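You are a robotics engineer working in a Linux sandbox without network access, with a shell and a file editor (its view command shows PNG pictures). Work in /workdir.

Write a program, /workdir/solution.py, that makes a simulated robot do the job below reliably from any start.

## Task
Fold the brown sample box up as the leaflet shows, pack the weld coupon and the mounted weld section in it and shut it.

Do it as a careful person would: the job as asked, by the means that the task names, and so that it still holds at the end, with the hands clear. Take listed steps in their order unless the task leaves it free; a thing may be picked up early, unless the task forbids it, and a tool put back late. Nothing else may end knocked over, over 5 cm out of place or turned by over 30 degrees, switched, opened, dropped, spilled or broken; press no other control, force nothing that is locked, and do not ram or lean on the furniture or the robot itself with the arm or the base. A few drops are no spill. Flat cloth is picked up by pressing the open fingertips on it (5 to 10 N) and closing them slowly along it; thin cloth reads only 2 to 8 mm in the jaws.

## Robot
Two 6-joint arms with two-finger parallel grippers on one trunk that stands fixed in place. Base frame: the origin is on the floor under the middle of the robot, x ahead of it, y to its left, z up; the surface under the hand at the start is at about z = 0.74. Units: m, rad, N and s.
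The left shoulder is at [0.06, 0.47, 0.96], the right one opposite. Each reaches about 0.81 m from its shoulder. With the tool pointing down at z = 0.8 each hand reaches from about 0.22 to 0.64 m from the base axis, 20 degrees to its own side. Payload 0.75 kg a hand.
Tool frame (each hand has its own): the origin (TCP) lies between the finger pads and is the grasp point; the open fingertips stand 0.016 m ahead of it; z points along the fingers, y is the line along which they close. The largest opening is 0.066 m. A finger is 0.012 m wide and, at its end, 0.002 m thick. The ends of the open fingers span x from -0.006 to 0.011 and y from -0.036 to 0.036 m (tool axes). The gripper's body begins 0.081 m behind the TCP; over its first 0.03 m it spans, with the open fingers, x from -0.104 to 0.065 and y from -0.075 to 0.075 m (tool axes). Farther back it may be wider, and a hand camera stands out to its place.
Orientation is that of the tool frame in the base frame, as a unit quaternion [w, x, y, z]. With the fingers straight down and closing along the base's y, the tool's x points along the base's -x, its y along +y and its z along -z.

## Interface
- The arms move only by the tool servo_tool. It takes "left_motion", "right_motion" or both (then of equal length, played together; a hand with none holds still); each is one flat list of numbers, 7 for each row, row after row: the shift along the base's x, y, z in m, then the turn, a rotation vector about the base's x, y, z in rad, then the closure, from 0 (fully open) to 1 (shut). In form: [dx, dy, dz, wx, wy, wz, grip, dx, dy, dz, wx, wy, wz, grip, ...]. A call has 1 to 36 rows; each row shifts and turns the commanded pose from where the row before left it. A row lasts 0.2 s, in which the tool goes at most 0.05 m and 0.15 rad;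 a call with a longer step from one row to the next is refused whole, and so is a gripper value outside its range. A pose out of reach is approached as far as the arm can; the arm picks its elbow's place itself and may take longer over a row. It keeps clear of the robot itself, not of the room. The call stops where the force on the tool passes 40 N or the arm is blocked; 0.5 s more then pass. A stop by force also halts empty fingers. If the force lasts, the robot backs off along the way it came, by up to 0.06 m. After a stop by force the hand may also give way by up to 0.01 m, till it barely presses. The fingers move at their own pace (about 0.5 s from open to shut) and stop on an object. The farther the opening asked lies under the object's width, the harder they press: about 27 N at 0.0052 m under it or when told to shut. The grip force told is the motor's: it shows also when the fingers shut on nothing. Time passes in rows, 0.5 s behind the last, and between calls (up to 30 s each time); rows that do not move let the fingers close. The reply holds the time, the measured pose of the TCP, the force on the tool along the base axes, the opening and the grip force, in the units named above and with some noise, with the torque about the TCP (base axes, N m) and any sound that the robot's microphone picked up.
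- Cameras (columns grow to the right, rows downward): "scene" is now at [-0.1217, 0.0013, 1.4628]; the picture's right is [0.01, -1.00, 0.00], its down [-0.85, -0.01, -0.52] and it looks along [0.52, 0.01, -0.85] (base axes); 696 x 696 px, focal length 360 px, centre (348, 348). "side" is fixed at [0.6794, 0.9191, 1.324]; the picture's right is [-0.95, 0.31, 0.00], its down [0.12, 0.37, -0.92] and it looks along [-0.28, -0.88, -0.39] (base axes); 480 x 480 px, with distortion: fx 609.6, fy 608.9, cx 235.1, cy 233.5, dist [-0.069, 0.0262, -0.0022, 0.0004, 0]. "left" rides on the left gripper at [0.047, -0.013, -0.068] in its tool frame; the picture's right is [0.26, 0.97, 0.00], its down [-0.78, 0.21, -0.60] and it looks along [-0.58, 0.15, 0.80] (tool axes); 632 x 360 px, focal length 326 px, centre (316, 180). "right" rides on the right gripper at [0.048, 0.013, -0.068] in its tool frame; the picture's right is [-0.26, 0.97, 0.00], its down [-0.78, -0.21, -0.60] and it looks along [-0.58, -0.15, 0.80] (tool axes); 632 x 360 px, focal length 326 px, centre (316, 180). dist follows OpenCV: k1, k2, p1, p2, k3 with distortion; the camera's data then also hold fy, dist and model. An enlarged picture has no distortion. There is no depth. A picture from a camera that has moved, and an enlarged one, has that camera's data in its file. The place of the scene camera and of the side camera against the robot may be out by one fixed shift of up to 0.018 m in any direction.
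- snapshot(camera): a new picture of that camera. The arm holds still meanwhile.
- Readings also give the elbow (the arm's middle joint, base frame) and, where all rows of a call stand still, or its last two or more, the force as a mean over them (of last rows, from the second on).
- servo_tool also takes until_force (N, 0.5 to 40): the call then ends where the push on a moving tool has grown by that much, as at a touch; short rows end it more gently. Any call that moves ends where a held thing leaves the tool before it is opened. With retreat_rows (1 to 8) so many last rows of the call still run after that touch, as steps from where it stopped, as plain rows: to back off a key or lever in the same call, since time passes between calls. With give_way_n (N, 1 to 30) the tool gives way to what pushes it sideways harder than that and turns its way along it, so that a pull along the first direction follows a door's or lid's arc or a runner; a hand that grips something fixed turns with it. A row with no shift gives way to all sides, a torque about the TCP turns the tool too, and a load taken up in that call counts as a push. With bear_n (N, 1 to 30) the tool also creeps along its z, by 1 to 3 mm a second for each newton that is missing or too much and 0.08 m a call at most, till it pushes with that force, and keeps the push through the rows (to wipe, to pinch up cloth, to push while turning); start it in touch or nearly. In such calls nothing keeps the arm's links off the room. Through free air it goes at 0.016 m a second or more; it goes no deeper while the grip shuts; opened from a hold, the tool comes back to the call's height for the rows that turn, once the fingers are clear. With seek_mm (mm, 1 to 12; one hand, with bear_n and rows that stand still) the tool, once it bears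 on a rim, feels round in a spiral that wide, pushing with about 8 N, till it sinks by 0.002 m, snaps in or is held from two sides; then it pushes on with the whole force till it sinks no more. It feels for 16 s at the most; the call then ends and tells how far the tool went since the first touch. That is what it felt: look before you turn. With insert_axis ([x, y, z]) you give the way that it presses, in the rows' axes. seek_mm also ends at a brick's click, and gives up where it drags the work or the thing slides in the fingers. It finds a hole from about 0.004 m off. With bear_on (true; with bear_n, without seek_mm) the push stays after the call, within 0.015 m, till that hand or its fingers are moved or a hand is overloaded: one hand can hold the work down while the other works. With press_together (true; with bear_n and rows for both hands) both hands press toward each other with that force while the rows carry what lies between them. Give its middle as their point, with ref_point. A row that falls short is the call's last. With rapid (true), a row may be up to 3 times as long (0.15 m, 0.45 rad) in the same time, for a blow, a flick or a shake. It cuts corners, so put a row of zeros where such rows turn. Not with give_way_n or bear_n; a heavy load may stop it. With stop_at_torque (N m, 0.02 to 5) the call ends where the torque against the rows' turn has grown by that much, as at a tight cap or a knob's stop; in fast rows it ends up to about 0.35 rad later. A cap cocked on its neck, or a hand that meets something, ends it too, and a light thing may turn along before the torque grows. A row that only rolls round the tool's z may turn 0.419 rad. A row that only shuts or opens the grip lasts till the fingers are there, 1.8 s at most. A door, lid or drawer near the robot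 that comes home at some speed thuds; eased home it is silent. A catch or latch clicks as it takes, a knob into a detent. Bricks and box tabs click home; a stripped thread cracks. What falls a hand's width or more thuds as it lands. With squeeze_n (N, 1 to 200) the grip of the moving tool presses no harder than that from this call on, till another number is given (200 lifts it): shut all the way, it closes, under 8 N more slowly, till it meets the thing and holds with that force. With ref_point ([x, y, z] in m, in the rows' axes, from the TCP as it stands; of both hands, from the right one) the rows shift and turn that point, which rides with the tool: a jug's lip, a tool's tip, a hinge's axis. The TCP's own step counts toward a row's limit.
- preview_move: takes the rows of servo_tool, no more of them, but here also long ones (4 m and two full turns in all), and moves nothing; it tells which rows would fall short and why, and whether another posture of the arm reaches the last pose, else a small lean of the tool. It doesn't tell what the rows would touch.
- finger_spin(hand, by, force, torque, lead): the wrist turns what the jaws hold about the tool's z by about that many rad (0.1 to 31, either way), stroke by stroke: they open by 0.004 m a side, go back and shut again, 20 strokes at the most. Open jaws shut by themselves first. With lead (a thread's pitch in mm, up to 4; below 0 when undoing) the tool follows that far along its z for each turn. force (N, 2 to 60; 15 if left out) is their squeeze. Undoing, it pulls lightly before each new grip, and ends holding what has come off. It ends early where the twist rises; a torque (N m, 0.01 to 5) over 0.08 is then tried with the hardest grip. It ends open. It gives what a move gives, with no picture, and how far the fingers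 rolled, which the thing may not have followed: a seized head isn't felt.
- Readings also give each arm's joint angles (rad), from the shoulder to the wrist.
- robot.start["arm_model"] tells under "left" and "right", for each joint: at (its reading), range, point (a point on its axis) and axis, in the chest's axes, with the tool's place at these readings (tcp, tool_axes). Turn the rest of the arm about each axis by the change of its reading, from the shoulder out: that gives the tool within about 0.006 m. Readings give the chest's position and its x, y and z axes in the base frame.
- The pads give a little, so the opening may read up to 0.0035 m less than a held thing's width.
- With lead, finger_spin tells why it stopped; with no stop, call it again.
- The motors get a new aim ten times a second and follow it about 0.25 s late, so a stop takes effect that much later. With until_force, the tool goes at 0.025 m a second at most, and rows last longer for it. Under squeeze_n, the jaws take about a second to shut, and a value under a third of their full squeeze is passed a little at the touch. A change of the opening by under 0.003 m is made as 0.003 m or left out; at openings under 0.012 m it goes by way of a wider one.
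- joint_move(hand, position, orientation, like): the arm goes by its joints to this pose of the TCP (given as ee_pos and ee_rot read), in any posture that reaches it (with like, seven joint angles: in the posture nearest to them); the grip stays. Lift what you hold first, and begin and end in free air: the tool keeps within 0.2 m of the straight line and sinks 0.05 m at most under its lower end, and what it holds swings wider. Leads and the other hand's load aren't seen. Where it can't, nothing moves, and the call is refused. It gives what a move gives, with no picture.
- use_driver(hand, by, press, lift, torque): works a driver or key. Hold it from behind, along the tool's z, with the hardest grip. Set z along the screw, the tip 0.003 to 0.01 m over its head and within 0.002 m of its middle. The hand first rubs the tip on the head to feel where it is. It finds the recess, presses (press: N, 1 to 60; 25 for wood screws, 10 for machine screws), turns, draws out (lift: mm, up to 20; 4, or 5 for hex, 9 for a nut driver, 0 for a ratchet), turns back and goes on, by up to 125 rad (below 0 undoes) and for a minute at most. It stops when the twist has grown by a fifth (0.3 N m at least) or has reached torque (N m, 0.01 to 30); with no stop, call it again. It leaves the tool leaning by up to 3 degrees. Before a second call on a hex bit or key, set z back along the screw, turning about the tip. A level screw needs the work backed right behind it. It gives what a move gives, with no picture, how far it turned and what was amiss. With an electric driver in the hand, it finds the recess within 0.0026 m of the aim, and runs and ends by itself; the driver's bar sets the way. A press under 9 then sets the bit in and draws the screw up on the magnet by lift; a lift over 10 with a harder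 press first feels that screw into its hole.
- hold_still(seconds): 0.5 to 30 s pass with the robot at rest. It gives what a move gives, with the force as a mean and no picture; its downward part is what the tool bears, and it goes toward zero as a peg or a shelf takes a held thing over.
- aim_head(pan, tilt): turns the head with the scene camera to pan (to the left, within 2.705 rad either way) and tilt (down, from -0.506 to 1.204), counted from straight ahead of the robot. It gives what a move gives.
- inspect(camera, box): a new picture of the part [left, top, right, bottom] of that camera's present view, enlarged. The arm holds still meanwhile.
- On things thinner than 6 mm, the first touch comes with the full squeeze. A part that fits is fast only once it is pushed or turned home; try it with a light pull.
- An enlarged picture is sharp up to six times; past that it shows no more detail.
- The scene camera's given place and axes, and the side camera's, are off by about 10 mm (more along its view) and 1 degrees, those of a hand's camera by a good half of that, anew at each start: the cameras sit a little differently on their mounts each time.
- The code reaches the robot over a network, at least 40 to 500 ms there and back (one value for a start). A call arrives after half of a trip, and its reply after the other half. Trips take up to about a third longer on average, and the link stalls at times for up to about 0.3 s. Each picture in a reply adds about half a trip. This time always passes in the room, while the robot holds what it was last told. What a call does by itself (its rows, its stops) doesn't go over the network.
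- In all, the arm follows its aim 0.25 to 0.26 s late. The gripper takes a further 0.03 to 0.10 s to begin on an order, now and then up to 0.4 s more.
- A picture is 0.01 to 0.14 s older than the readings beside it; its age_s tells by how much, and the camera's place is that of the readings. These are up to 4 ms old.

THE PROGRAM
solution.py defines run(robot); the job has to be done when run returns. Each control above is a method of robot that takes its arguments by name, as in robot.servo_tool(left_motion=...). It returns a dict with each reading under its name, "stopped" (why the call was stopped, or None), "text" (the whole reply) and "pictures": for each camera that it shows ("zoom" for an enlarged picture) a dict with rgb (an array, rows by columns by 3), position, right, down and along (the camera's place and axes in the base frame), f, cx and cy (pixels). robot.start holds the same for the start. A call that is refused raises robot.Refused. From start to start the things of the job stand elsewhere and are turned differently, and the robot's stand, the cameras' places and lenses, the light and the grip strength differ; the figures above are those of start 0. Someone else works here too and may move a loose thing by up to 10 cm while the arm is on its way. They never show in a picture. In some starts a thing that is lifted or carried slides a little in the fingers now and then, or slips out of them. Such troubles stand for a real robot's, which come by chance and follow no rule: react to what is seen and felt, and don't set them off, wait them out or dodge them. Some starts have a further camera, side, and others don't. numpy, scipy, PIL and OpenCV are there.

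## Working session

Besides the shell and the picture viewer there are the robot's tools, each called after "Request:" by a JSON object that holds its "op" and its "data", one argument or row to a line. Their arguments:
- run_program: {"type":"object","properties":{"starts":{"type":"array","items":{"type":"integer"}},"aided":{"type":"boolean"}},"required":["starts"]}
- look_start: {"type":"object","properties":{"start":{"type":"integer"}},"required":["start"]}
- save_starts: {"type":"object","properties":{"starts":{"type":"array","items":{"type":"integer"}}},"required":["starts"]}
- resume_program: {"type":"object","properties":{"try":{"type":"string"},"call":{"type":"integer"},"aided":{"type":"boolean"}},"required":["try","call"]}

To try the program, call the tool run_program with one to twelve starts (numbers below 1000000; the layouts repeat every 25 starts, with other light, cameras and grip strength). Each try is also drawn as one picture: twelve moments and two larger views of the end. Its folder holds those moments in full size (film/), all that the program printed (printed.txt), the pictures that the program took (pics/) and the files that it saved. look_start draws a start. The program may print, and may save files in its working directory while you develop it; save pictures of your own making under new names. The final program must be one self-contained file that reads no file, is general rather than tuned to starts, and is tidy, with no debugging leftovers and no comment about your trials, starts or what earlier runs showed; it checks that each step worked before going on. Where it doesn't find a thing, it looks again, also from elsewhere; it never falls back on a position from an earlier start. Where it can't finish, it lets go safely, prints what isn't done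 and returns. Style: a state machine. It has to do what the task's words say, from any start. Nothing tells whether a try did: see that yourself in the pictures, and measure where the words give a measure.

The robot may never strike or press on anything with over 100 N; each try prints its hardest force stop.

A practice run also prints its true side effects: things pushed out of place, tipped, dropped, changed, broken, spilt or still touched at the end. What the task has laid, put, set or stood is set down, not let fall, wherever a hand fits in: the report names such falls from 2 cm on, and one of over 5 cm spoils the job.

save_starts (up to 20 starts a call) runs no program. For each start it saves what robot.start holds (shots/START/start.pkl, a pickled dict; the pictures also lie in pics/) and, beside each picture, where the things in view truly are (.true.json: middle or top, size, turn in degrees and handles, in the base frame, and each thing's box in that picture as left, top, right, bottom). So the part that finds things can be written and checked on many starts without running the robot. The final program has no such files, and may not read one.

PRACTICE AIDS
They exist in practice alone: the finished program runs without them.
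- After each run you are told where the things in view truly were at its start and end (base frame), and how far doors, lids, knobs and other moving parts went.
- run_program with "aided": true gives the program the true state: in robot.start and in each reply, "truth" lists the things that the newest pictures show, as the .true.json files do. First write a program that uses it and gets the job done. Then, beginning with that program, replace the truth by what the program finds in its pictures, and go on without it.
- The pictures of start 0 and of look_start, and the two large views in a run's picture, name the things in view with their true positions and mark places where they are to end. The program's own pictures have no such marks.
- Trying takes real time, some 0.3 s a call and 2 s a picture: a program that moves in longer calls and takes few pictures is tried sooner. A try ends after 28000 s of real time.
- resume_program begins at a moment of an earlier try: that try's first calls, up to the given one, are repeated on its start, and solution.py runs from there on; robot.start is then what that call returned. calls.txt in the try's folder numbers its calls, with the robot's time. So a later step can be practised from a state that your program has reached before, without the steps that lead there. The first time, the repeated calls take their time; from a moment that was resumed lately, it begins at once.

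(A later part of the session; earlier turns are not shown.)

```bash
cd /workdir/dev; cat b_arm.py c_plan.py
```

```text
# ---------------------------------------------------------------- driving the soft arms

STIFFNESS = np.array([65.0, 250.0, 200.0, 60.0, 100.0, 8.0])
SAG = np.array([0.0, 2.07, 1.8, 10.5, 3.5, 0.0]) * 1e-3
STICTION = np.array([1.5, 4.7, 6.3, 2.5, 2.4, 1.9]) * 1e-3
LOAD_STICTION = np.array([0.0, 0.96, 0.0, 0.0, 0.0, 0.0]) * 1e-3


def weight_torque(hand, q):
    _, R, axes, places = forward(hand, q)
    elbow, wrist = places[2], places[3]
    links = ((0.3 * SHOULDER[hand] + 0.7 * elbow, 0.9, 2), ((elbow + wrist) / 2, 1.2, 3), (wrist + R[:, 2] * 0.09, 0.9, 6))
    return sum(np.sum(axes * np.cross(centre - places, -UP * 9.81 * mass), 1) * (np.arange(6) < joints)
               for centre, mass, joints in links)


def joint_steps(corners):
    return np.vstack([np.linspace(a, b, int(np.abs((b - a) / [0.06, 0.07, 0.1, 0.13, 0.13, 0.13]).max()) + 2)[1:]
                      for a, b in zip(corners, corners[1:])])


def truly(hand, faults, p, R):
    """Where the tool is when it reads this pose. The faults are those of the joints, the shoulder's place and lean, and the tool's."""
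    q = inverse(hand, p, R)
    (p0, R0), (p1, R1) = forward(hand, q)[:2], forward(hand, q + faults[:6])[:2]
    lean, R = rot([*faults[9:11], 0]), R1 @ R0.T @ R
    return SHOULDER[hand] + faults[6:9] + lean @ (p + p1 - p0 + R @ faults[11:14] - SHOULDER[hand]), lean @ R @ rot(faults[14:])


def as_read(hand, faults, p, R):
    read = p, R
    for _ in range(3):
        there, turned = truly(hand, faults, *read)
        read = read[0] + p - there, R @ turned.T @ read[1]
    return read


class Trouble(Exception):
    """A move that cannot be made, or did not go as it should."""


class Arm:
    """One arm. Goals are for a point on the tool, in the work's frame; the command leads them by what friction and load take."""

    def __init__(self, hand, reply):
        self.hand, self.point, self.work, self.faults = hand, TIP, Place(), np.zeros(17)
        self.read(reply)
        self.grip = float(np.clip(1 - self.width / OPENING, 0, 1))
        self.restart()

    def read(self, reply):
        w, x, y, z = reply[self.hand + "_ee_rot"]
        self.reading = np.array(reply[self.hand + "_ee_pos"]), Rotation.from_quat([x, y, z, w]).as_matrix()
        self.p, self.R = truly(self.hand, self.faults, *self.reading)
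        self.q = inverse(self.hand, *self.reading)
        self.force, self.width = np.array(reply[self.hand + "_force"]), reply[self.hand + "_gripper_width"]

    def calibrate(self, faults):
        self.goal = truly(self.hand, faults, *as_read(self.hand, self.faults, *self.goal))
        self.faults = faults
        self.p, self.R = truly(self.hand, faults, *self.reading)

    def restart(self):
        """Reckons anew what the arm is commanded to, from where it rests and what it bears."""
        self.goal, self.push, self.lag, self.bias = (self.p, self.R), np.zeros(3), np.zeros(6), np.zeros(6)
        self.command = self.command_for(self.q, -UP * max(0, self.force[2] - 3))

    def command_for(self, q, push):
        p, R = as_read(self.hand, self.faults, *self.goal)
        weight = weight_torque(self.hand, q)
        lead = ((STICTION + LOAD_STICTION * abs(weight)) * self.lag - SAG * weight
                + jacobian(self.hand, q, p + R @ self.point)[:3].T @ push / STIFFNESS)
        lead = self.bias + jacobian(self.hand, q, p) @ lead
        return p + lead[:3], rot(lead[3:]) @ R

    @property
    def tip(self):
        return self.work.local(self.p + self.R @ self.point)

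    @property
    def aim(self):
        return self.work.local(self.goal[0] + self.goal[1] @ self.point)

    @property
    def error(self):
        return self.tip - self.aim

    def register(self):
        """In free air, takes what is left of the error as a mistake about the pose that the robot was commanded to."""
        self.command = (self.command[0] + self.p - self.goal[0], self.command[1] @ self.goal[1].T @ self.R)
        self.goal = (self.p, self.R)

    def anchor(self, mask=np.eye(3)):
        """Takes the place where the tool has been stopped as its goal."""
        self.goal = (self.goal[0] + self.work.R @ mask @ self.error, self.goal[1])

    def correct(self, gain=0.9, mask=np.eye(3)):
        twist = rotvec(self.goal[1] @ self.R.T) * gain
        self.bias = self.bias + np.r_[-gain * self.work.R @ mask @ self.error - np.cross(twist, self.R @ self.point), twist]

    def joint_way(self, goals, grip):
        """Waypoints that carry the arm through these joint angles, along straight lines in joint space."""
        poses = [forward(self.hand, q)[:2] for q in joint_steps([inverse(self.hand, *self.goal), *goals])]
        return [dict(to=self.work.local(p + R @ self.point), R=self.work.R.T @ R, grip=grip, step=0.05)
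                for p, R in poses]

    def rows(self, way):
        """Rows for a list of waypoints (to, R, grip, push, and step or rows to pace them), each with its waypoint's number and the state after it."""
        rows = []
        q = inverse(self.hand, *self.goal)
        for number, w in enumerate(way):
            R, push, grip = self.goal[1], self.push, self.grip
            start = self.goal[0] + R @ self.point
            shift = self.work.R @ (w["to"] - self.aim) if "to" in w else np.zeros(3)
            swing = rotvec(self.work.R @ w["R"] @ R.T) if "R" in w else np.zeros(3)
            n = int(max(w.get("rows", 1), np.ceil(np.linalg.norm(shift) / w.get("step", 0.04) - 1e-6),
                        np.ceil(np.linalg.norm(swing) / 0.13 - 1e-6)))
            for k in np.arange(1, n + 1) / n:
                tip, Rk = start + shift * k, rot(swing * k) @ R
                self.goal = (tip - Rk @ self.point, Rk)
                self.push = push + (w.get("push", push) - push) * k
                self.grip = grip + (w.get("grip", grip) - grip) * k
                before, q = q, inverse(self.hand, *self.goal)
                self.lag = np.clip(self.lag + (q - before) / 0.003, -1, 1)
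                if "heading" in w:
                    motion = np.linalg.pinv(jacobian(self.hand, q, tip), 0.01) @ np.r_[self.work.R @ w["heading"], 0, 0, 0]
                    self.lag = np.clip(motion * 2, -1, 1)
                command = self.command_for(q, self.work.R @ self.push)
                d, r = command[0] - self.command[0], rotvec(command[1] @ self.command[1].T)
                parts = int(max(1, np.ceil(np.linalg.norm(d) / 0.0495), np.ceil(np.linalg.norm(r) / 0.149)))
                self.command = command
                rows += [([*d / parts, *r / parts, np.clip(self.grip, 0, 1)], number, (self.goal, self.push, self.grip))] * parts
        return rows


class Body:
    """Both arms, and the calls that move them."""

    def __init__(self, robot):
        self.robot = robot
        self.arms = {hand: Arm(hand, robot.start) for hand in HANDS}
        self.sounds = ""

    def move(self, ways, holding=False, retries=4, **options):
        """Plays the hands' waypoints together. Card that merely brushes both fingers and then leaves them does not end the move."""
        rows = {hand: self.arms[hand].rows(way) for hand, way in ways.items()}
        count = max(map(len, rows.values())) + 1
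        for r in rows.values():
            r += [([0.0] * 6 + r[-1][0][6:], *r[-1][1:])] * (count - len(r))
        for first in range(0, count, 36):
            reply = self.robot.servo_tool(**{hand + "_motion": [float(x) for row in r[first:first + 36] for x in row[0]]
                                             for hand, r in rows.items()}, **options)
            self.update(reply, ways)
            if not reply["stopped"]:
                continue
            row, rest = re.search(r"row (\d+).*the held thing left", reply["stopped"]), {}
            for hand, arm in self.arms.items():
                last, bias = dict(to=arm.aim, R=arm.work.R.T @ arm.goal[1], grip=arm.grip, push=arm.push), arm.bias
                arm.restart()
                if row and retries and not holding:
                    arm.bias, rest[hand] = bias, [last]
                    if hand in ways:
                        _, number, (arm.goal, arm.push, arm.grip) = rows[hand][min(first + int(row[1]), count) - 1]
                        rest[hand] = ways[hand][number:] + [last]
            if not rest:
                raise Trouble(reply["stopped"])
            return self.move(rest, holding, retries - 1, **options)

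    def update(self, reply, hands=()):
        for arm in self.arms.values():
            arm.read(reply)
        self.sounds += reply["text"]

    def settle(self, *hands, within=0.001, tries=3):
        for _ in range(tries):
            astray = [hand for hand in hands if np.linalg.norm(self.arms[hand].error) > within]
            if not astray:
                return
            for hand in astray:
                self.arms[hand].correct()
            self.move({hand: [{}] for hand in astray})

    def wait(self, seconds):
        self.update(self.robot.hold_still(seconds=seconds))


# ---------------------------------------------------------------- choosing how to hold the hands

HOVER, WORST = 0.10, 8.0
HOME = {hand: inverse(hand, np.array([0.27, s * 0.42, 1.03]), frame(-UP, np.array([s * 0.2, 1.0, 0.0])))
        for hand, s in (("left", 1), ("right", -1))}


def tool_directions(tilts, step=15):
    return np.array([[np.sin(t) * np.cos(a), np.sin(t) * np.sin(a), -np.cos(t)]
                     for t in rad(tilts) for a in rad(np.arange(0, 360 if t else 1, step))])


AROUND = np.array([[np.cos(e) * np.cos(a), np.cos(e) * np.sin(a), np.sin(e)]
                   for e in rad(np.arange(-48, 49, 12)) for a in rad(np.arange(0, 360, 12))])


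def any_roll(directions, step=30):
    return np.array([frame(z, np.array([0.0, 1.0, 0.0])) @ turn(2, a)
                     for z in directions for a in rad(np.arange(0, 360, step))])


def overhang(R, side, grip):
    """How far the lowest corner of a fingertip lies under its inner edge."""
    corners = np.vstack([FINGER[s].corners - TIP for s in ((side,) if side else (-1, 1))])
    return -(corners @ R[2]).min()


def crowding(gap, wanted):
    return np.where(gap < 0, np.inf, 4 * np.maximum(0, 1 - gap / wanted) ** 2)


def forearm(hand, q):
    return np.linspace(*forward(hand, q)[3][2:4], 6)


class Room:
    """The table's edges, each an outward normal and an offset, and the things that stand around."""

    def __init__(self, edges=((0, 0, -1),), things=()):
        self.edges, self.things = np.array(edges, float), [PLATFORM, *things]

    def inside(self, points):
        """How far these points lie within the table's edges."""
        return -(points[..., :2] @ self.edges[:, :2].T + self.edges[:, 2]).max(-1)

    def gap(self, points):
        return min(thing.distance(points).min() for thing in self.things)


class Stroke:
    """One way for a hand to do a piece of work: a path for one fingertip or for the middle between both (side 0).

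    The orientation and the grip are given once, or for each step of the path.
    """

    def __init__(self, R, side, grip, path, cost=0.0, **details):
        self.turns, self.grips = np.reshape(R, (-1, 3, 3)), np.atleast_1d(grip)
        self.R, self.side, self.grip, self.path, self.cost = self.turns[0], side, self.grips[0], np.array(path), cost
        self.point = fingertip(side, self.grip)
        self.tcps = self.path - (self.turns @ np.array([fingertip(side, g) for g in self.grips])[..., None])[..., 0]
        self.__dict__.update(details)


class Choices:
    """The strokes that one hand may choose from. For each step of their paths, `boxes` has the box as it will then be."""

    def __init__(self, strokes, boxes, touched, brushing=False):
        self.strokes = list(strokes)
        self.paths = np.array([k.path for k in self.strokes])
        steps = np.r_[np.arange(len(boxes)), 0, -1]
        self.tcps = np.array([k.tcps[steps] for k in self.strokes])
        self.tcps[:, -2:] += UP * HOVER
        self.R, self.grips = np.array([k.turns for k in self.strokes]), self.strokes[0].grips
        if self.R.shape[1] > 1 or len(self.grips) > 1:
            self.R, self.grips = self.R[:, steps % self.R.shape[1]], self.grips[steps % len(self.grips)]
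        self.corners = (np.array([hand_corners(g) for g in self.grips]) @ np.swapaxes(self.R, -1, -2)).astype(np.float32)
        low = (self.corners[:, :, :len(PALM_CORNERS), 2].min(2) + self.tcps[..., 2]).min(1) - TABLE
        self.cost = np.array([k.cost for k in self.strokes]) + crowding(low - 0.004, 0.02)
        self.clouds = [(box.cloud(), box.cloud([n for n in PANELS if n not in touched])) for box in boxes]
        if brushing:
            self.clouds[1:] = [(rest, rest) for _, rest in self.clouds[1:]]
        self.checked = np.zeros(len(self.strokes), bool)

    def extent(self, directions, steps, which=slice(None)):
        """How far the hand reaches in each direction during these steps."""
        directions = directions.T.astype(np.float32)
        return ((self.corners[which] @ directions).max(2) + self.tcps[which].astype(np.float32) @ directions)[:, steps].max(1)

    def check_box(self, i):
        """Adds the cost of coming near the box, on the way down, at work and on the way up, and returns it."""
        k, palm, finger = self.strokes[i], np.inf, np.inf
        for j, up in [(j, 0) for j in range(len(k.path))] + [(j, up) for j in (0, -1) for up in (0.3, 0.7)]:
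            R, grip = k.turns[j % len(k.turns)], k.grips[j % len(k.grips)]
            whole, rest = ((cloud - k.tcps[j] - UP * HOVER * up) @ R for cloud in self.clouds[j])
            whole, rest = (cloud[(abs(cloud - [-0.02, 0, -0.07]) < [0.11, 0.1, 0.1]).all(1)] for cloud in (whole, rest))
            palm = min(palm, palm_gap(whole))
            finger = min(finger, *(finger_gap(side, grip, rest if k.side in (0, side) else whole) for side in (-1, 1)))
        extra = crowding(palm - 0.003, 0.02) + crowding(finger - 0.002, 0.008)
        self.cost[i] += extra
        self.checked[i] = True
        return extra

    def costs(self, hand, places, room):
        """The cost of each stroke with the box at each of these places in turn, and the joint angles along it."""
        cost = self.cost.copy()
        tcps = np.stack([place.world(self.tcps) for place in places], 1)
        R = np.array([place.R for place in places])[:, None] @ self.R[:, None]
        wrists = tcps - R[..., 2] * HAND_LENGTH - SHOULDER[hand]
        cost[np.sum(wrists * wrists, -1).max((1, 2)) > (UPPER_ARM + FOREARM) ** 2] = np.inf
        near = cost < WORST
        q = np.zeros(tcps.shape[:3] + (6,))
        q[near] = inverse(hand, tcps[near], R[near])
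        strains = strain(q[near]).max(1)
        cost[near] += np.maximum(strains[:, :-2].max(1), 0.3 * strains[:, -2:].max(1))
        chain = q[:, :, np.r_[-2, np.arange(q.shape[2] - 2), -1]]
        for axis in (1, 2):
            cost[abs(np.diff(chain, axis=axis)).max((1, 2, 3), initial=0) > 1.3] = np.inf
        near, gap = cost < WORST, np.inf
        paths = self.paths[near]
        for place in places:
            gap = np.minimum(gap, np.where(paths[..., 2] < TABLE + 0.012, room.inside(place.world(paths)) - 0.01, 1).min(1))
            for thing in room.things:
                directions, extent = thing.facing(place.p + UP * (TABLE + 0.1))
                apart = place.p @ directions.T - extent - self.extent(-directions @ place.R, slice(None), near)
                gap = np.minimum(gap, apart.max(1))
        cost[near] += crowding(gap - 0.006, 0.025)
        return cost, q


class Plan:
    def __init__(self, cost=np.inf, hand=None, worker=None, holder=None):
        self.cost, self.hand, self.worker, self.holder = cost, hand, worker, holder
        self.strokes = {hand: worker, other(hand): holder} if holder else {hand: worker}


class Job:
    """A piece of work for a working hand and a holding hand, planned in the box's frame.

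    Each of the phases names the steps of the worker's and of the holder's path that take place at the same time.
    """

    def __init__(self, workers, holders=None, phases=((slice(None), slice(None)),)):
        self.workers, self.holders = workers, holders
        gaps = np.full((len(workers.strokes), 1), np.inf)
        for steps, held in phases if holders else ():
            reach = holders.extent(-AROUND, held)
            gaps = np.minimum(gaps, [-(reach + row).min(1) for row in workers.extent(AROUND, steps)])
        self.together = crowding(gaps - 0.008, 0.025).astype(np.float32)
        cloud = np.vstack([whole for choices in (workers, holders) if choices for whole, _ in choices.clouds])
        self.sweep = cloud[np.unique((cloud / 0.012).round(), axis=0, return_index=True)[1]]

    def standing(self, room, place):
        """The cost of the box itself standing here."""
        return crowding(room.gap(place.world(self.sweep)) - 0.002, 0.012) + crowding(room.inside(place.p) - 0.03, 0.05)

    def plan(self, room, *places, limit=WORST):
        """The best pair of strokes; the cost is infinite where there is none under the limit."""
        best, standing = Plan(), max(self.standing(room, place) for place in places)
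        for hand in HANDS if standing < limit else ():
            work, joints = self.workers.costs(hand, places, room)
            work += standing
            if work.min() >= limit:
                continue
            hold, held = np.zeros(1), np.broadcast_to(HOME[other(hand)], (1, 1, 3, 6))
            if self.holders:
                hold, held = self.holders.costs(other(hand), places, room)
            rows, columns = np.flatnonzero(work < limit - hold.min()), np.flatnonzero(hold < limit - work.min())
            total = self.together[np.ix_(rows, columns)] + work[rows, None] + hold[columns]
            while total.size and total.min() < limit:
                row, column = np.unravel_index(total.argmin(), total.shape)
                i, j = rows[row], columns[column]
                if not self.workers.checked[i]:
                    total[row] += self.workers.check_box(i)
                elif self.holders and not self.holders.checked[j]:
                    total[:, column] += self.holders.check_box(j)
                elif arms_clear({hand: joints[i], other(hand): held[j]}, room):
                    limit = total[row, column]
                    best = Plan(limit, hand, self.workers.strokes[i], self.holders and self.holders.strokes[j])
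                else:
                    total[row, column] = np.inf
        return best

    def best_place(self, room, choices):
        """Of these places, each with a cost of its own, the one where the job goes best even if the box ends up a little off."""
        best = (WORST, None)
        for place, extra in sorted(choices, key=lambda choice: choice[1]):
            if extra >= best[0]:
                break
            cost = self.plan(room, place, limit=best[0] - extra).cost
            for shift in ((0.01, 0, 0.04), (-0.01, 0, -0.04), (0, 0.012, -0.04), (0, -0.012, 0.04)):
                if cost + extra < best[0]:
                    off = Place(*(np.r_[place.p[:2], place.yaw] + shift))
                    cost = max(cost, self.plan(room, off, limit=best[0] - extra).cost)
            if cost + extra < best[0]:
                best = (cost + extra, place)
        return best


def arms_clear(joints, room):
    """Whether the forearms keep off each other and off the things around."""
    left, right = (np.vstack([forearm(hand, q) for q in joints[hand][[0, -1], [0, -3]]]) for hand in HANDS)
    return np.linalg.norm(left[:, None] - right, axis=-1).min() > 0.11 and room.gap(np.vstack([left, right])) > 0.05
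```

```bash
cd /workdir/dev; sed -n 1,300p d_ops.py
```

```text
# ---------------------------------------------------------------- the moves that the jobs are made of

VERTICAL = np.diag([0.0, 0.0, 1.0])
CREASE = 1.4


class Hands(Body):
    def __init__(self, robot):
        super().__init__(robot)
        self.room, self.obstacle = Room(), np.zeros((1, 3))

    def work_at(self, place, box):
        for arm in self.arms.values():
            arm.work = place
        self.obstacle = place.world(box.cloud())

    def clearance(self, hand, steps, grip):
        gap, points = np.inf, hand_points(grip)
        for q in steps:
            p, R = forward(hand, q)[:2]
            gap = min(gap, self.room.gap(points @ R.T + p), self.room.gap(forearm(hand, q)) - 0.04,
                      hand_gap(grip, (self.obstacle - p) @ R), (points @ R[2]).min() + p[2] - TABLE)
        return gap

    def travel(self, goals):
        """Takes the arms to these joint angles and grips, arching the shoulder as far as is needed to pass over things."""
        ways = {}
        for hand, (goal, grip) in goals.items():
            arm = self.arms[hand]
            start = inverse(hand, *arm.goal)
            routes = []
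            for arch in (0, 0.15, 0.3, 0.45):
                up = np.array([0, -arch, 0, 0, 0, 0])
                route = [start + (goal - start) * share + up for share in (0.1, 0.9) if arch] + [goal]
                routes.append((min(0.04, self.clearance(hand, joint_steps([start, *route])[1:-1:2], grip)) - 0.01 * arch, route))
                if routes[-1][0] > 0.03:
                    break
            ways[hand] = arm.joint_way(max(routes, key=lambda r: r[0])[1], grip)
        self.move(ways)

    def home(self, *hands):
        hands = hands or HANDS
        self.travel({hand: (HOME[hand], self.arms[hand].grip) for hand in hands})
        astray = [hand for hand in hands if np.linalg.norm(self.arms[hand].error) > 0.004]
        if astray:
            self.move({hand: self.arms[hand].joint_way([HOME[hand] - 0.06, HOME[hand]], self.arms[hand].grip) + [{}]
                       for hand in astray})
            for hand in astray:
                self.arms[hand].register()

    def hover(self, strokes):
        goals = {}
        for hand, k in strokes.items():
            arm = self.arms[hand]
            arm.point = k.point
            goals[hand] = inverse(hand, arm.work.world(k.tcps[0] + UP * HOVER), arm.work.R @ k.R), k.grip
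        self.travel(goals)

    def let_go(self, *hands, by=UP * 0.02):
        for hand in hands:
            self.arms[hand].anchor()
            self.arms[hand].bias = np.zeros(6)
        self.move({hand: [dict(push=np.zeros(3), rows=2, heading=unit(by)), dict(to=self.arms[hand].aim + by, step=0.01)]
                   for hand in hands})

    def leave(self, *hands):
        aims = {hand: self.arms[hand].aim for hand in hands}
        self.move({hand: [dict(to=aim + UP * max(0, TABLE + HOVER + 0.02 - aim[2]))] for hand, aim in aims.items()})
        self.home(*hands)

    def touch(self, spots):
        """Lowers the fingertips till they rest on what lies at these places."""
        self.move({hand: [dict(to=at + UP * 0.03), dict(to=at + UP * 0.008, step=0.011)] for hand, at in spots.items()})
        self.settle(*spots, within=0.0015, tries=1)
        sinking = dict(spots)
        for depth in np.arange(-0.002, 0.018, 0.003):
            before = {hand: self.arms[hand].tip[2] for hand in sinking}
            self.move({hand: [dict(to=at - UP * depth, step=0.004, heading=-UP)] for hand, at in sinking.items()})
            sinking = {hand: at for hand, at in sinking.items()
                       if depth < 0 or self.arms[hand].error[2] < 0.002 or before[hand] - self.arms[hand].tip[2] > 0.001}
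            if not sinking:
                break
        for hand in spots:
            self.arms[hand].anchor(VERTICAL)

    def press(self, hand, at, force):
        self.touch({hand: at})
        self.move({hand: [dict(push=-force * UP, rows=3, heading=-UP)]})

    def meet_edge(self, hand, way, force):
        """Slides a fingertip lightly along the table till it pushes on an edge with this force."""
        arm, hold = self.arms[hand], self.arms[other(hand)].push
        start = arm.tip
        self.move({hand: [dict(push=-UP, heading=UP, rows=2)]})
        for share in (0.15, 0.3, 0.5, 0.75, 1, 1, 1, 1):
            gone = (arm.tip - start) @ way
            self.move({hand: [dict(to=start + way * (gone + 0.0015), heading=way, rows=2, push=force * share * way - UP)],
                       other(hand): [dict(push=hold - 0.5 * force * share * way, rows=2)]})
            if (arm.tip - start) @ way > 0.02:
                break
            if share == 1 and (arm.tip - start) @ way - gone < 0.0007:
                return
        raise Trouble("the fingertip found no edge")

    def sweep(self, hand, waypoint, angles, hold, back):
        """Carries a fingertip round a crease, holds it there so that the crease sets, and goes back."""
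        arm = self.arms[hand]
        for a, b in zip(angles, angles[1:]):
            self.move({hand: [waypoint(x, 1) for x in ((a + b) / 2, b)]})
            arm.correct(0.7)
        self.settle(hand)
        self.wait(hold)
        arm.bias = arm.bias * 0.5
        self.move({hand: [waypoint(x, 0.8 - k / 5) for k, x in enumerate(np.linspace(angles[-1], back, 6)[1:])]})


# ---------------------------------------------------------------- the jobs

PRESSING = any_roll(tool_directions((0, 15, 30, 42), 30))


def pressing(routes, boxes, touched=("floor", "lid", "back wall")):
    """Choices that bring the shut fingertips along one of these routes, each a list of places and a cost."""
    return Choices((Stroke(R, 0, 1.0, path + lift, cost + 1.5 * (1 + R[2, 2]))
                    for R in PRESSING for lift in [UP * overhang(R, 0, 1.0)] for path, cost in routes), boxes, touched)


def lifting_orientations(out):
    """Orientations in which one finger's inner face looks at an edge, leaning back from it a little."""
    for lean in (12, 20, 30):
        c, s = np.cos(rad(lean)), np.sin(rad(lean))
        face, down = UP * s - out * c, -UP * c - out * s
        for skew in (0, 14, -14, 28, -28):
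            for side in (-1, 1):
                yield frame(rot(face * rad(skew)) @ down, -side * face), side, ((lean - 14) / 18) ** 2 + (skew / 28) ** 2


def ramp_orientations(axis, inward, least):
    """Orientations in which one open finger's inner face is a ramp under an edge that runs along this axis."""
    for z in tool_directions((22, 28, 35, 42, 50)):
        face = unit(np.cross(z, axis))
        face = face * np.sign(face[2])
        lean = deg(np.arcsin(face[2]))
        if z @ inward > 0 and least <= lean <= 62:
            for side in (-1, 1):
                yield frame(z, -side * face), side, lean, max(0, (least + 20 - lean) / 16) ** 2 + 0.8 * (z @ axis) ** 2


class Drag(Job):
    """Slides the box over the table under the fingertips of both hands."""

    def __init__(self, box):
        front = [(np.array([spot(x, y)]), (y + 158) / 100) for x in (-40, 0, 40) for y in (-158, -106)]
        ys = (106,) if box.angles["lid"] > 5 else (106, 200)
        rear = [(np.array([spot(x, y)]), (ys[-1] - y) / 200) for x in (-40, 0, 40) for y in ys]
        super().__init__(pressing(front, [box], ("floor", "front wall", "wall top", "inner wall")), pressing(rear, [box]))

    def perform(self, hands, hand, worker, holder, goal):
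        strokes, start = {hand: worker, other(hand): holder}, hands.arms[hand].work
        hands.touch({h: k.path[0] for h, k in strokes.items()})
        hands.move({h: [dict(push=-10 * UP, rows=3)] for h in HANDS})
        spots = {h: hands.arms[h].tip for h in HANDS}
        steps = [start.toward(goal, share) for share in np.linspace(0, 1, 2 + int(start.apart(goal) / 0.03))]
        ways = {h: [] for h in HANDS}
        for a, b in zip(steps, steps[1:]):
            for h, at in spots.items():
                before, after = start.local(a.world(at)), start.local(b.world(at))
                ways[h].append(dict(to=after, R=start.R.T @ b.R @ strokes[h].R, rows=3, push=-10 * UP + 3 * unit(after - before)))
        hands.move(ways)
        for h in HANDS:
            hands.arms[h].correct(0.8, np.eye(3) - VERTICAL)
        hands.move({h: [dict(rows=3)] for h in HANDS})
        hands.let_go(*HANDS)


class Carry(Job):
    """Pinches a standing wall and slides the box by it."""

    def __init__(self, box, walls):
        strokes = []
        for name in walls:
            normal = box.frame(name)[0][:, 2]
            for along in (-0.04, 0, 0.04):
                at = box.point(name, PANELS[name].at(0.028, along, 0.0034 * (name == "front wall")))
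                for skew in (0, 15, -15, 30, -30):
                    z = rot(normal * rad(skew)) @ -(box.frame(name)[0] @ PANELS[name].out)
                    strokes += [Stroke(frame(z, side * normal), 0, 0.4, [at], (skew / 30) ** 2) for side in (-1, 1)]
        super().__init__(Choices(strokes, [box], (*walls, "wall top", "inner wall")))

    def perform(self, hands, hand, worker, holder, goal):
        arm, start = hands.arms[hand], hands.arms[hand].work
        hands.move({hand: [dict(to=worker.path[0], step=0.03)]})
        hands.settle(hand, within=0.002, tries=1)
        hands.move({hand: [dict(grip=1.0, rows=3)]})
        steps = [start.toward(goal, share) for share in np.linspace(0, 1, 2 + int(start.apart(goal) / 0.03))[1:]]
        hands.move({hand: [dict(to=start.local(b.world(worker.path[0])) + UP * 0.002, R=start.R.T @ b.R @ worker.R) for b in steps]})
        hands.settle(hand, within=0.003, tries=1)
        hands.move({hand: [dict(grip=0.4, rows=2)]})


class RaiseLid(Job):
    """Lifts the flap's edge by friction, so that the lid's crease sets a little folded and the box can rock on it."""

    TOP, FORCE = 58, 8.0

    def __init__(self, box):
        flap = PANELS["flap"]
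        self.out, self.radius = flap.out, flap.length + PANELS["lid"].length
        boxes = [box.folded({"lid": a}) for a in (0, self.TOP / 2, self.TOP)]
        edges = {along: np.array([b.point("flap", flap.at(flap.length, along)) for b in boxes]) for along in (-0.04, 0, 0.04)}
        workers = (Stroke(R, side, 0.0, edge + UP * (overhang(R, side, 0) - CARD / 2), cost + (along / 0.08) ** 2)
                   for R, side, cost in lifting_orientations(self.out) for along, edge in edges.items())
        routes = [(np.array([spot(x, 103)]), abs(x) / 80) for x in (-45, 0, 45)]
        super().__init__(Choices(workers, boxes, ("flap",)), pressing(routes, boxes[-1:]))

    def perform(self, hands, hand, worker, holder):
        arm, out = hands.arms[hand], self.out
        hands.press(other(hand), holder.path[0], 20)
        hands.touch({hand: worker.path[0] + out * 0.008})
        hands.meet_edge(hand, -out, self.FORCE)
        hinge = arm.tip - out * self.radius
        for stage in np.split(rad(np.linspace(0, self.TOP, 25)[1:]), 4):
            radii = np.outer(np.cos(stage), out) + np.outer(np.sin(stage), UP)
            hands.move({hand: [dict(to=hinge + r * self.radius, push=-self.FORCE * r) for r in radii]})
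            if (arm.tip - hinge) @ radii[-1] < self.radius - 0.012:
                raise Trouble("the lid's edge slipped off the fingertip")
        hands.wait(3)
        hands.move({hand: [dict(push=np.zeros(3), rows=3, heading=out)], other(hand): [dict(push=-20 * UP, rows=3)]})
        hands.let_go(hand, by=out * 0.05 + UP * 0.02)
        hands.let_go(other(hand))


class FoldOver(Job):
    """Rocks the box on its raised lid to get a finger under a flat panel, then folds that panel up and over."""

    def __init__(self, box, name, top, hold=8):
        self.name, self.top, self.hold = name, top, hold
        panel = self.panel = PANELS[name]
        self.on_lid, lid = panel.parent == "lid", box.angles["lid"]
        whole_front = name == "front wall"
        length = 0.0997 if whole_front else panel.length
        self.radius, self.down = length - 0.013, box.rocked(lid) if self.on_lid else box
        tilt = deg(np.arcsin(0.026 / abs(panel.at(length)[1] - PANELS["lid"].hinge[1])))
        rocked = box.rocked(np.clip(lid - tilt if self.on_lid else tilt + FLEX, 0, lid))
        angles = np.linspace(0, top, 5)[1:]
        boxes = [rocked, rocked] + [self.down.folded({name: a}) for a in angles]
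        workers = []
        for along in (-0.03, 0, 0.03):
            under = np.array([self.down.point(panel.parent, panel.at(d, along, -CARD / 2)) for d in (length + 0.012, self.radius)])
            arc = [self.place(a, along) for a in angles]
            for R, side, lean, cost in ramp_orientations(panel.axis, -panel.out, 18 if whole_front else 28):
                workers.append(Stroke(R, side, 0.0, [*(under + UP * overhang(R, side, 0)), *arc],
                                      cost + (along / 0.06) ** 2, lean=lean, along=along))
        touched = (name, "inner wall", *(n for n, p in PANELS.items() if p.parent == name))
        routes = []
        for a in (0.015, -0.03):
            for b in (-0.035, 0, 0.035):
                at = PANELS[panel.parent].corners.mean(0) + UP * CARD / 2 + panel.out * a + panel.axis * b
                first = at if self.on_lid else flat(0, 205)
                routes.append((np.array([box.point("lid", first), rocked.point("lid", first), self.down.point(panel.parent, at)]),
                               ((a - 0.015) / 0.07) ** 2 + (b / 0.07) ** 2))
        super().__init__(Choices(workers, boxes, touched), pressing(routes, [box, rocked, boxes[-1]]),
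                         (([0, 1, -2], slice(None)), (slice(0, -2), [2])))

    def place(self, angle, along):
        return self.down.folded({self.name: angle}).point(self.name, self.panel.at(self.radius, along, -0.0024))

    def perform(self, hands, hand, worker, holder):
        helper, out = other(hand), self.panel.out
        hands.move({helper: [dict(to=holder.path[0] + UP * 0.012), dict(to=holder.path[1], step=0.008)]})
        hands.settle(helper, tries=1)
        hands.touch({hand: worker.path[0]})
        level = UP * (hands.arms[hand].tip[2] - worker.path[0][2])
        outside, under = worker.path[:2] + level
        hands.move({hand: [dict(to=outside + UP * 0.002, heading=UP), dict(to=under + UP * 0.002, step=0.008)]})
        hands.settle(hand, within=0.0015, tries=1)
        hands.move({hand: [dict(to=under, push=-6 * UP, rows=2)]})
        if not self.on_lid:
            hands.move({helper: [dict(to=holder.path[0], step=0.008), dict(to=holder.path[0] + UP * 0.035),
                                 dict(to=holder.path[2] + UP * 0.07)]})
        hands.press(helper, holder.path[2], 26)

        def waypoint(angle, load):
            normal = rad(max(angle, 85 - worker.lean))
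            force = load * CREASE * self.panel.width / self.radius
            return dict(to=self.place(angle, worker.along) + level, push=force * (UP * np.cos(normal) - out * np.sin(normal)), rows=2)

        hands.sweep(hand, waypoint, np.linspace(0, self.top, 8), self.hold, self.top * 0.45)
        hands.let_go(hand, by=out * 0.02)
        hands.let_go(helper, by=holder.path[0] - holder.path[2] + UP * 0.01 if self.on_lid else UP * 0.02)


class FoldEar(Job):
    """Pinches the ear of a standing side and turns it round its crease, into the box."""

    GRIP = 0.5

    def __init__(self, box, name, top):
```

```bash
cd /workdir/dev; sed -n 300,570p d_ops.py
```

```text
    def __init__(self, box, name, top):
        self.name, panel = name, PANELS[name]
        inward, along = -PANELS[panel.parent].out, -panel.out
        self.angles = np.linspace(box.angles[name], top, 9)
        boxes = [box] + [box.folded({panel.parent: 88, name: a}) for a in self.angles]
        middle = panel.at(0.039) + inward * 0.0005
        path = [b.point(name, middle) for b in boxes]
        frames = np.array([b.frame(name)[0] for b in boxes])
        workers = [Stroke(frames @ frame(inward + panel.out * np.tan(rad(skew)), side * UP), 0, [self.GRIP] + [1.0] * len(self.angles),
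                          path, (skew / 20) ** 2) for skew in (0, 10, -10, 20, -20) for side in (-1, 1)]
        routes = [(np.array([inward * x + along * y + spot(0, 0)]), (x / 0.12) ** 2 + (y / 0.15) ** 2)
                  for x in (0, 0.045) for y in (-0.02, 0.02, 0.06)]
        super().__init__(Choices(workers, boxes, (name, panel.parent)), pressing(routes, boxes[-1:]))

    def perform(self, hands, hand, worker, holder):
        hands.press(other(hand), holder.path[0], 14)
        hands.move({hand: [dict(to=worker.path[0], step=0.03)]})
        hands.settle(hand, within=0.002, tries=1)
        hands.move({hand: [dict(grip=1.0, rows=3)]})
        way = [dict(to=to, R=R) for to, R in zip(worker.path[1:], worker.turns[1:])]
        hands.move({hand: way})
        hands.wait(4)
        back = [w for w, angle in zip(way, self.angles) if angle > 0.5 * self.angles[-1]]
        hands.move({hand: back[::-1] + [dict(grip=self.GRIP, rows=2)]})
        hands.let_go(*HANDS)


class RollFront(Job):
    """Pushes the front wall upright, rolls the inner wall over the ears and pinches it home."""

    GRIP = 0.28

    def __init__(self, box):
        self.box, panel = box, PANELS["inner wall"]
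        stages = [(90, roll) for roll in (0, 45, 90, 135, 180)]
        workers = []
        for along in (-0.02, 0, 0.02):
            start = box.point("inner wall", panel.at(panel.length, along)) - [0, 0.022, 0.02]
            path = [start] + [self.place(*stage, along) for stage in stages]
            for lean in (0,):
                for skew in (0, 14, -14, 28, -28):
                    z = turn(1, rad(skew)) @ turn(0, rad(lean)) @ -UP
                    workers += [Stroke(frame(z, np.array([0.0, side, 0.0])), side, self.GRIP, path,
                                       (skew / 25) ** 2 + (along / 0.04) ** 2 + lean / 30, along=along) for side in (-1, 1)]
        routes = [(np.array([spot(x, y)]), (x / 80) ** 2 + ((y - 50) / 80) ** 2) for x in (-30, 0, 30) for y in (50, 100)]
        boxes = [box] + [self.shape(*stage) for stage in stages]
        super().__init__(Choices(workers, boxes, ("front wall", "wall top", "inner wall", "right front ear", "left front ear")),
                         pressing(routes, [self.shape(90, 90)]))

    def shape(self, front, roll):
        top = np.interp(roll, (0, 24, 106, 160, 180), (0, 12, 94, 94, 90))
        return self.box.folded({"front wall": front, "wall top": top, "inner wall": roll - top})

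    def place(self, front, roll, along):
        radius = np.interp(roll, (0, 30, 90, 106, 135), (0.024, 0.016, 0.014, 0.014, 0.033))
        return self.shape(front, roll).point("inner wall", PANELS["inner wall"].at(radius, along, -CARD / 2))

    def perform(self, hands, hand, worker, holder):
        arm, helper = hands.arms[hand], other(hand)
        hands.press(helper, holder.path[0], 22)
        hands.move({hand: [dict(to=worker.path[0], step=0.025)]})
        hands.settle(hand, within=0.002, tries=1)

        def waypoint(front, roll):
            tip, grip = self.place(front, roll, worker.along), self.GRIP
            if roll > 106:
                grip = max(grip, 1 - (tip[1] + 0.0829 + np.interp(roll, (106, 130), (0.012, 0))) / OPENING)
            push = self.shape(front, roll).frame("inner wall")[0][:, 2] * np.interp(roll, (0, 30, 106, 135), (3, 12, 14, 8))
            if roll > 106:
                push = push * UP
            return dict(to=tip + worker.R @ (arm.point - fingertip(worker.side, grip)), grip=grip, push=push, rows=2)

        for part in ([(70, 0), (80, 0), (90, 0)], [(90, 15), (90, 30), (90, 45)], [(90, 60), (90, 75), (90, 90)], [(90, 106)]):
            way = [waypoint(*stage) for stage in part]
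            hands.move({hand: way, helper: [dict(push=-22 * UP - 0.4 * w["push"] * [0, 1, 0], rows=2) for w in way]})
            arm.correct(0.6, VERTICAL)
        hands.move({helper: [dict(push=-16 * UP, rows=2)]})
        hands.move({hand: [waypoint(90, roll) for roll in (115, 125, 135)]})
        arm.point, low = TIP, spot(worker.along * PANELS["inner wall"].axis[0] / MM, -78, 6)
        hands.move({hand: [dict(to=low + [0, 0.007, 0.008], grip=0.55, push=-14 * UP, rows=4),
                           dict(to=low + [0, 0.007, 0], push=-22 * UP, rows=3)]})
        hands.move({hand: [dict(push=np.zeros(3), heading=UP, rows=2), dict(to=low, grip=1.0, rows=5)]})
        for _ in range(3):
            for lean in (13, -5):
                hands.move({hand: [dict(R=turn(0, rad(lean)) @ frame(worker.R[:, 2] * [1, 0, 1], worker.R[:, 1] * [0, 1, 0]), rows=4)]})
            if arm.width < 0.0105:
                break
        hands.move({hand: [dict(grip=0.7, rows=6), dict(grip=0.1, rows=3)]})
        hands.let_go(*HANDS)


class Crimp(Job):
    """Pushes a panel that already stands farther over, so that it springs back less."""

    def __init__(self, box, name, top, hold=8):
        self.name, self.hold, panel = name, hold, PANELS[name]
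        self.panel, self.radius = panel, panel.length - 0.013
        self.down = box.rocked(box.angles["lid"]) if panel.parent == "lid" else box
        self.angles = np.linspace(box.angles[name], top, 5)
        boxes = [self.down.folded({name: a}) for a in (self.angles[0], *self.angles)]
        workers = []
        for along in (-0.03, 0, 0.03):
            arc = [self.place(a, along) for a in self.angles]
            workers += [Stroke(R, 0, 1.0, [arc[0] + panel.out * 0.022, *arc], (along / 0.06) ** 2 + 3 * (0.6 + R[:, 2] @ panel.out) ** 2,
                               along=along) for R in PRESSING if R[:, 2] @ panel.out < -0.2]
        routes = [(np.array([b.point(panel.parent, at) for b in (box, self.down)]), ((a - 0.015) / 0.07) ** 2 + (k / 0.07) ** 2)
                  for a in (0.015, -0.03) for k in (-0.035, 0, 0.035)
                  for at in [PANELS[panel.parent].corners.mean(0) + UP * CARD / 2 + panel.out * a + panel.axis * k]]
        touched = (name, *(n for n, p in PANELS.items() if p.parent == name))
        super().__init__(Choices(workers, boxes, touched), pressing(routes, [box, boxes[-1]]))

    def place(self, angle, along):
        return self.down.folded({self.name: angle}).point(self.name, self.panel.at(self.radius, along, -0.004))

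    def perform(self, hands, hand, worker, holder):
        helper, out = other(hand), self.panel.out
        hands.move({helper: [dict(to=holder.path[0] + UP * 0.012)]})
        hands.press(helper, holder.path[1], 26)
        hands.move({hand: [dict(to=worker.path[0], step=0.03)]})
        hands.settle(hand, within=0.002, tries=1)

        def waypoint(angle, load):
            force = load * CREASE * self.panel.width / self.radius * min(1, (angle - self.angles[0]) / 40)
            return dict(to=self.place(angle, worker.along), push=force * (UP * np.cos(rad(angle)) - out * np.sin(rad(angle))), rows=2)

        hands.sweep(hand, waypoint, self.angles, self.hold, self.angles[-1] * 0.55)
        hands.let_go(hand, by=out * 0.02)
        hands.let_go(helper, by=holder.path[0] - holder.path[1] + UP * 0.015)


class CreaseBack(Job):
    """Pins the back wall to the table and tips the tray up by one side, which folds the back wall's crease."""

    GRIP, TOP = 0.4, 55

    def __init__(self, box):
        angles = np.r_[0, np.linspace(0, self.TOP, 6), 0.4 * self.TOP]
        boxes = [box] + [box.tipped(a) for a in angles[1:]]
        self.turns = turn(0, -rad(angles))
        workers = []
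        for name, y, first, swing in product(("left side", "right side"), (-0.04, -0.02), (40, 30, 20), (self.TOP, 40)):
            side, R = PANELS[name], box.frame(name)[0]
            path = [b.point(name, side.at(0.026) + [0, y, 0]) for b in boxes]
            leans = turn(0, rad(first - angles * swing / self.TOP))
            workers += [Stroke(leans @ frame(-R @ side.out, k * R[:, 2]), 0, [self.GRIP] + [1.0] * 6 + [self.GRIP], path,
                               (y + 0.04) * 8 + (self.TOP - swing) / 30) for k in (-1, 1)]
        routes = [(np.array([spot(x, 116)]), (x / 40) ** 2) for x in (-15, 0, 15)]
        super().__init__(Choices(workers, boxes, ("left side", "right side")), pressing(routes, [boxes[-2]]), ((slice(0, -2), [0]),))

    def perform(self, hands, hand, worker, holder):
        hands.press(other(hand), holder.path[0], 26)
        hands.move({hand: [dict(to=worker.path[0], step=0.03)]})
        hands.settle(hand, within=0.002, tries=1)
        hands.move({hand: [dict(grip=1.0, rows=3)]})
        way = [dict(to=to, R=R, step=0.015, push=2.5 * T[:, 2]) for to, R, T in zip(worker.path, worker.turns, self.turns)]
        hands.move({hand: way[2:-1]}, holding=True)
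        hands.wait(8)
        hands.move({hand: [*way[-3:3:-1], dict(way[-1], push=np.zeros(3))]}, holding=True)
        hands.let_go(other(hand), by=UP * 0.035)
        hands.move({hand: [dict(way[1], push=np.zeros(3)), dict(grip=self.GRIP, rows=2)],
                    other(hand): [dict(to=holder.path[0] + [0, -0.01, 0.08], rows=5)]})
        hands.let_go(hand)


class Shut(Job):
    """One open hand strokes the lid over and ends astride its crease; the other holds the front wall, then tucks the flap in."""

    STAGES = ((43, 40, 0.11), (43, 42, 0.046), (59, 43, 0.046), (74, 44, 0.046), (87, 46, 0.046), (90, 54, 0.046), (90, 70, 0.046))
    ASTRIDE = (71, 81, 88)

    def __init__(self, box):
        now, lid, flap = (box.angles["back wall"], box.angles["lid"]), PANELS["lid"], PANELS["flap"]
        stages = [stage for stage in self.STAGES if sum(stage[:2]) > sum(now) + 8]
        boxes = [box, box] + [box.folded({"back wall": back, "lid": angle}) for back, angle, _ in stages]
        boxes += [box.folded({"back wall": 90, "lid": angle, "flap": box.angles["flap"] if angle < 75 else 92}) for angle in self.ASTRIDE]
        workers = []
        for R, along in product(any_roll(tool_directions((22, 30, 38)), 15), (-0.025, 0, 0.025)):
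            side = np.sign(R[2, 1]) or 1
            behind = -side * OPENING * R[:, 1]
            if behind[1] > 0.046 and 0.028 < -behind[2] < 0.043 and R[1, 2] < -0.25:
                radii = [stage[2] for stage in stages] + [(behind[1] - 0.001) / np.sin(rad(angle)) for angle in self.ASTRIDE]
                edge = box.point("lid", lid.at(lid.length, along)) - UP * 0.03
                path = [edge + [0, 0.04, 0], edge + [0, 0.005, 0]]
                path += [b.point("lid", lid.at(r, along, -0.003)) for b, r in zip(boxes[2:], radii)]
                workers.append(Stroke(R, side, 0.0, path, (along / 0.05) ** 2 + (behind[0] / 0.03) ** 2))
        ajar, half, shut = boxes[-3:]
        self.folds = np.linspace(box.angles["flap"], 108, 5)
        tuckers = []
        for x in (-0.03, 0, 0.03):
            arc = [ajar.folded({"flap": angle}).point("flap", flap.at(0.026, x, -0.003)) for angle in self.folds]
            path = [spot(x / MM, -58, 46), spot(x / MM, -135, 66), arc[0] + [0, -0.012, 0.022], *arc, spot(x / MM, arc[-1][1] / MM, 56),
                    spot(x / MM, -95, 62), half.point("lid", lid.at(0.14, x, -0.025)), shut.point("lid", lid.at(0.138, x, -0.002))]
            tuckers += [Stroke(R, 0, 1.0, path, (x / 0.06) ** 2 + 4 * (0.8 - R[1, 2]))
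                        for R in any_roll(tool_directions((50, 56), 15)) if R[1, 2] > 0.7]
        super().__init__(Choices(workers, boxes, ("lid", "flap", "back wall"), True),
                         Choices(tuckers, [boxes[-5], boxes[-4], *[ajar] * 6, half, half, half, shut],
                                 ("front wall", "wall top", "inner wall", "flap", "lid")), ((slice(-6, -2), slice(0, -2)),))

    def perform(self, hands, hand, worker, holder):
        helper, forward = other(hand), np.array([0.0, -1.0, 0.0])
        hands.press(helper, holder.path[0], 20)
        hands.move({hand: [dict(to=worker.path[0], step=0.03)]})
        hands.settle(hand, within=0.003, tries=1)
        for to in worker.path[1:-4]:
            hands.move({hand: [dict(to=to, step=0.015)]})
        hands.let_go(helper, by=0.008 * forward + UP * 0.016)
        hands.move({helper: [dict(to=holder.path[1], step=0.02)]})
        hands.move({hand: [dict(to=to, step=0.005, push=-3.5 * UP) for to in worker.path[-4:-2]]})
        hands.move({helper: [dict(to=holder.path[2] + 0.03 * forward, step=0.02), dict(to=holder.path[2], step=0.015)]})
        hands.settle(*HANDS, within=0.0015, tries=1)
        for to, load in zip(holder.path[3:8], (0, 1, 3, 5, 6)):
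            hands.move({helper: [dict(to=to, rows=3, push=-load * forward)], hand: [dict(push=0.7 * load * forward - 3.5 * UP, rows=3)]})
        hands.move({helper: [dict(to=holder.path[8], rows=5)], hand: [dict(to=worker.path[-2], push=4 * forward - 8 * UP, rows=5)]})
        hands.move({helper: [dict(to=holder.path[9], push=np.zeros(3), rows=3)], hand: [dict(push=-8 * UP, rows=3)]})
        hands.move({helper: [dict(to=holder.path[10] + 0.03 * forward, step=0.02), dict(to=holder.path[10], step=0.02)]})
        hands.move({helper: [dict(to=holder.path[11], step=0.008), dict(push=-15 * UP, rows=3)]})
        hands.wait(8)
        hands.let_go(hand, by=UP * 0.03 - 0.01 * forward)
        hands.let_go(helper)
        hands.wait(3)


class Transfer:
    """Picks an item up and sets it down at one of these places, each with a cost. All places are in the box's frame."""

    def __init__(self, box, item, source, targets, base):
        self.name, self.item, self.base = item.name, item, base
        self.grip = 0.2 if item.round else 0.36
        self.targets = [place for place, _ in targets]
        grasps = [(turn(2, rad(yaw)) @ turn(1, rad(tilt)) @ frame(-UP, np.array([0.0, 1.0, 0.0])), (tilt / 30) ** 2)
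                  for yaw in range(0, 360, 30 if item.round else 180) for tilt in (0, 15, -15, 30, -30, 42, -42)]
        self.picks = Choices((Stroke(source.R @ R, 0, 0.0, [source.p + UP * (item.base + 0.006 + overhang(R, 0, 0))], cost)
                              for R, cost in grasps), [box], ())
        self.puts = Choices((Stroke(place.R @ R, 0, self.grip, [place.p + UP * (base + 0.006 + overhang(R, 0, 0))], cost)
                             for R, _ in grasps for place, cost in targets), [box], ("floor",))

    def plan(self, room, place, limit=WORST):
        best = Plan()
        for hand in HANDS:
            total = self.picks.costs(hand, [place], room)[0][:, None] + self.puts.costs(hand, [place], room)[0].reshape(-1, len(self.targets))
            while total.min() < limit:
                i, k = np.unravel_index(total.argmin(), total.shape)
                j = i * len(self.targets) + k
                if not self.picks.checked[i]:
                    total[i] += self.picks.check_box(i)
                elif not self.puts.checked[j]:
                    total[i, k] += self.puts.check_box(j)
                else:
                    limit = total[i, k]
                    best = Plan(limit, hand, self.picks.strokes[i])
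                    best.worker.put, best.worker.target = self.puts.strokes[j], self.targets[k]
        return best

    def perform(self, hands, hand, worker, holder):
        arm = hands.arms[hand]
        hands.move({hand: [dict(to=worker.path[0] + UP * 0.03), dict(to=worker.path[0] + UP * 0.004, step=0.012)]})
        hands.settle(hand, within=0.002, tries=2)
        hands.move({hand: [dict(to=worker.path[0], step=0.004)]})
        hands.move({hand: [dict(grip=1.0, rows=5)]})
        hands.move({hand: [dict(to=worker.path[0] + UP * HOVER, step=0.02)]}, holding=True)
        hands.travel({hand: (inverse(hand, arm.work.world(worker.put.tcps[0] + UP * HOVER), arm.work.R @ worker.put.R), 1.0)})
        hands.settle(hand, within=0.002, tries=1)
        hands.touch({hand: worker.put.path[0]})
        hands.move({hand: [dict(grip=self.grip, rows=3)]})
        hands.let_go(hand)
```

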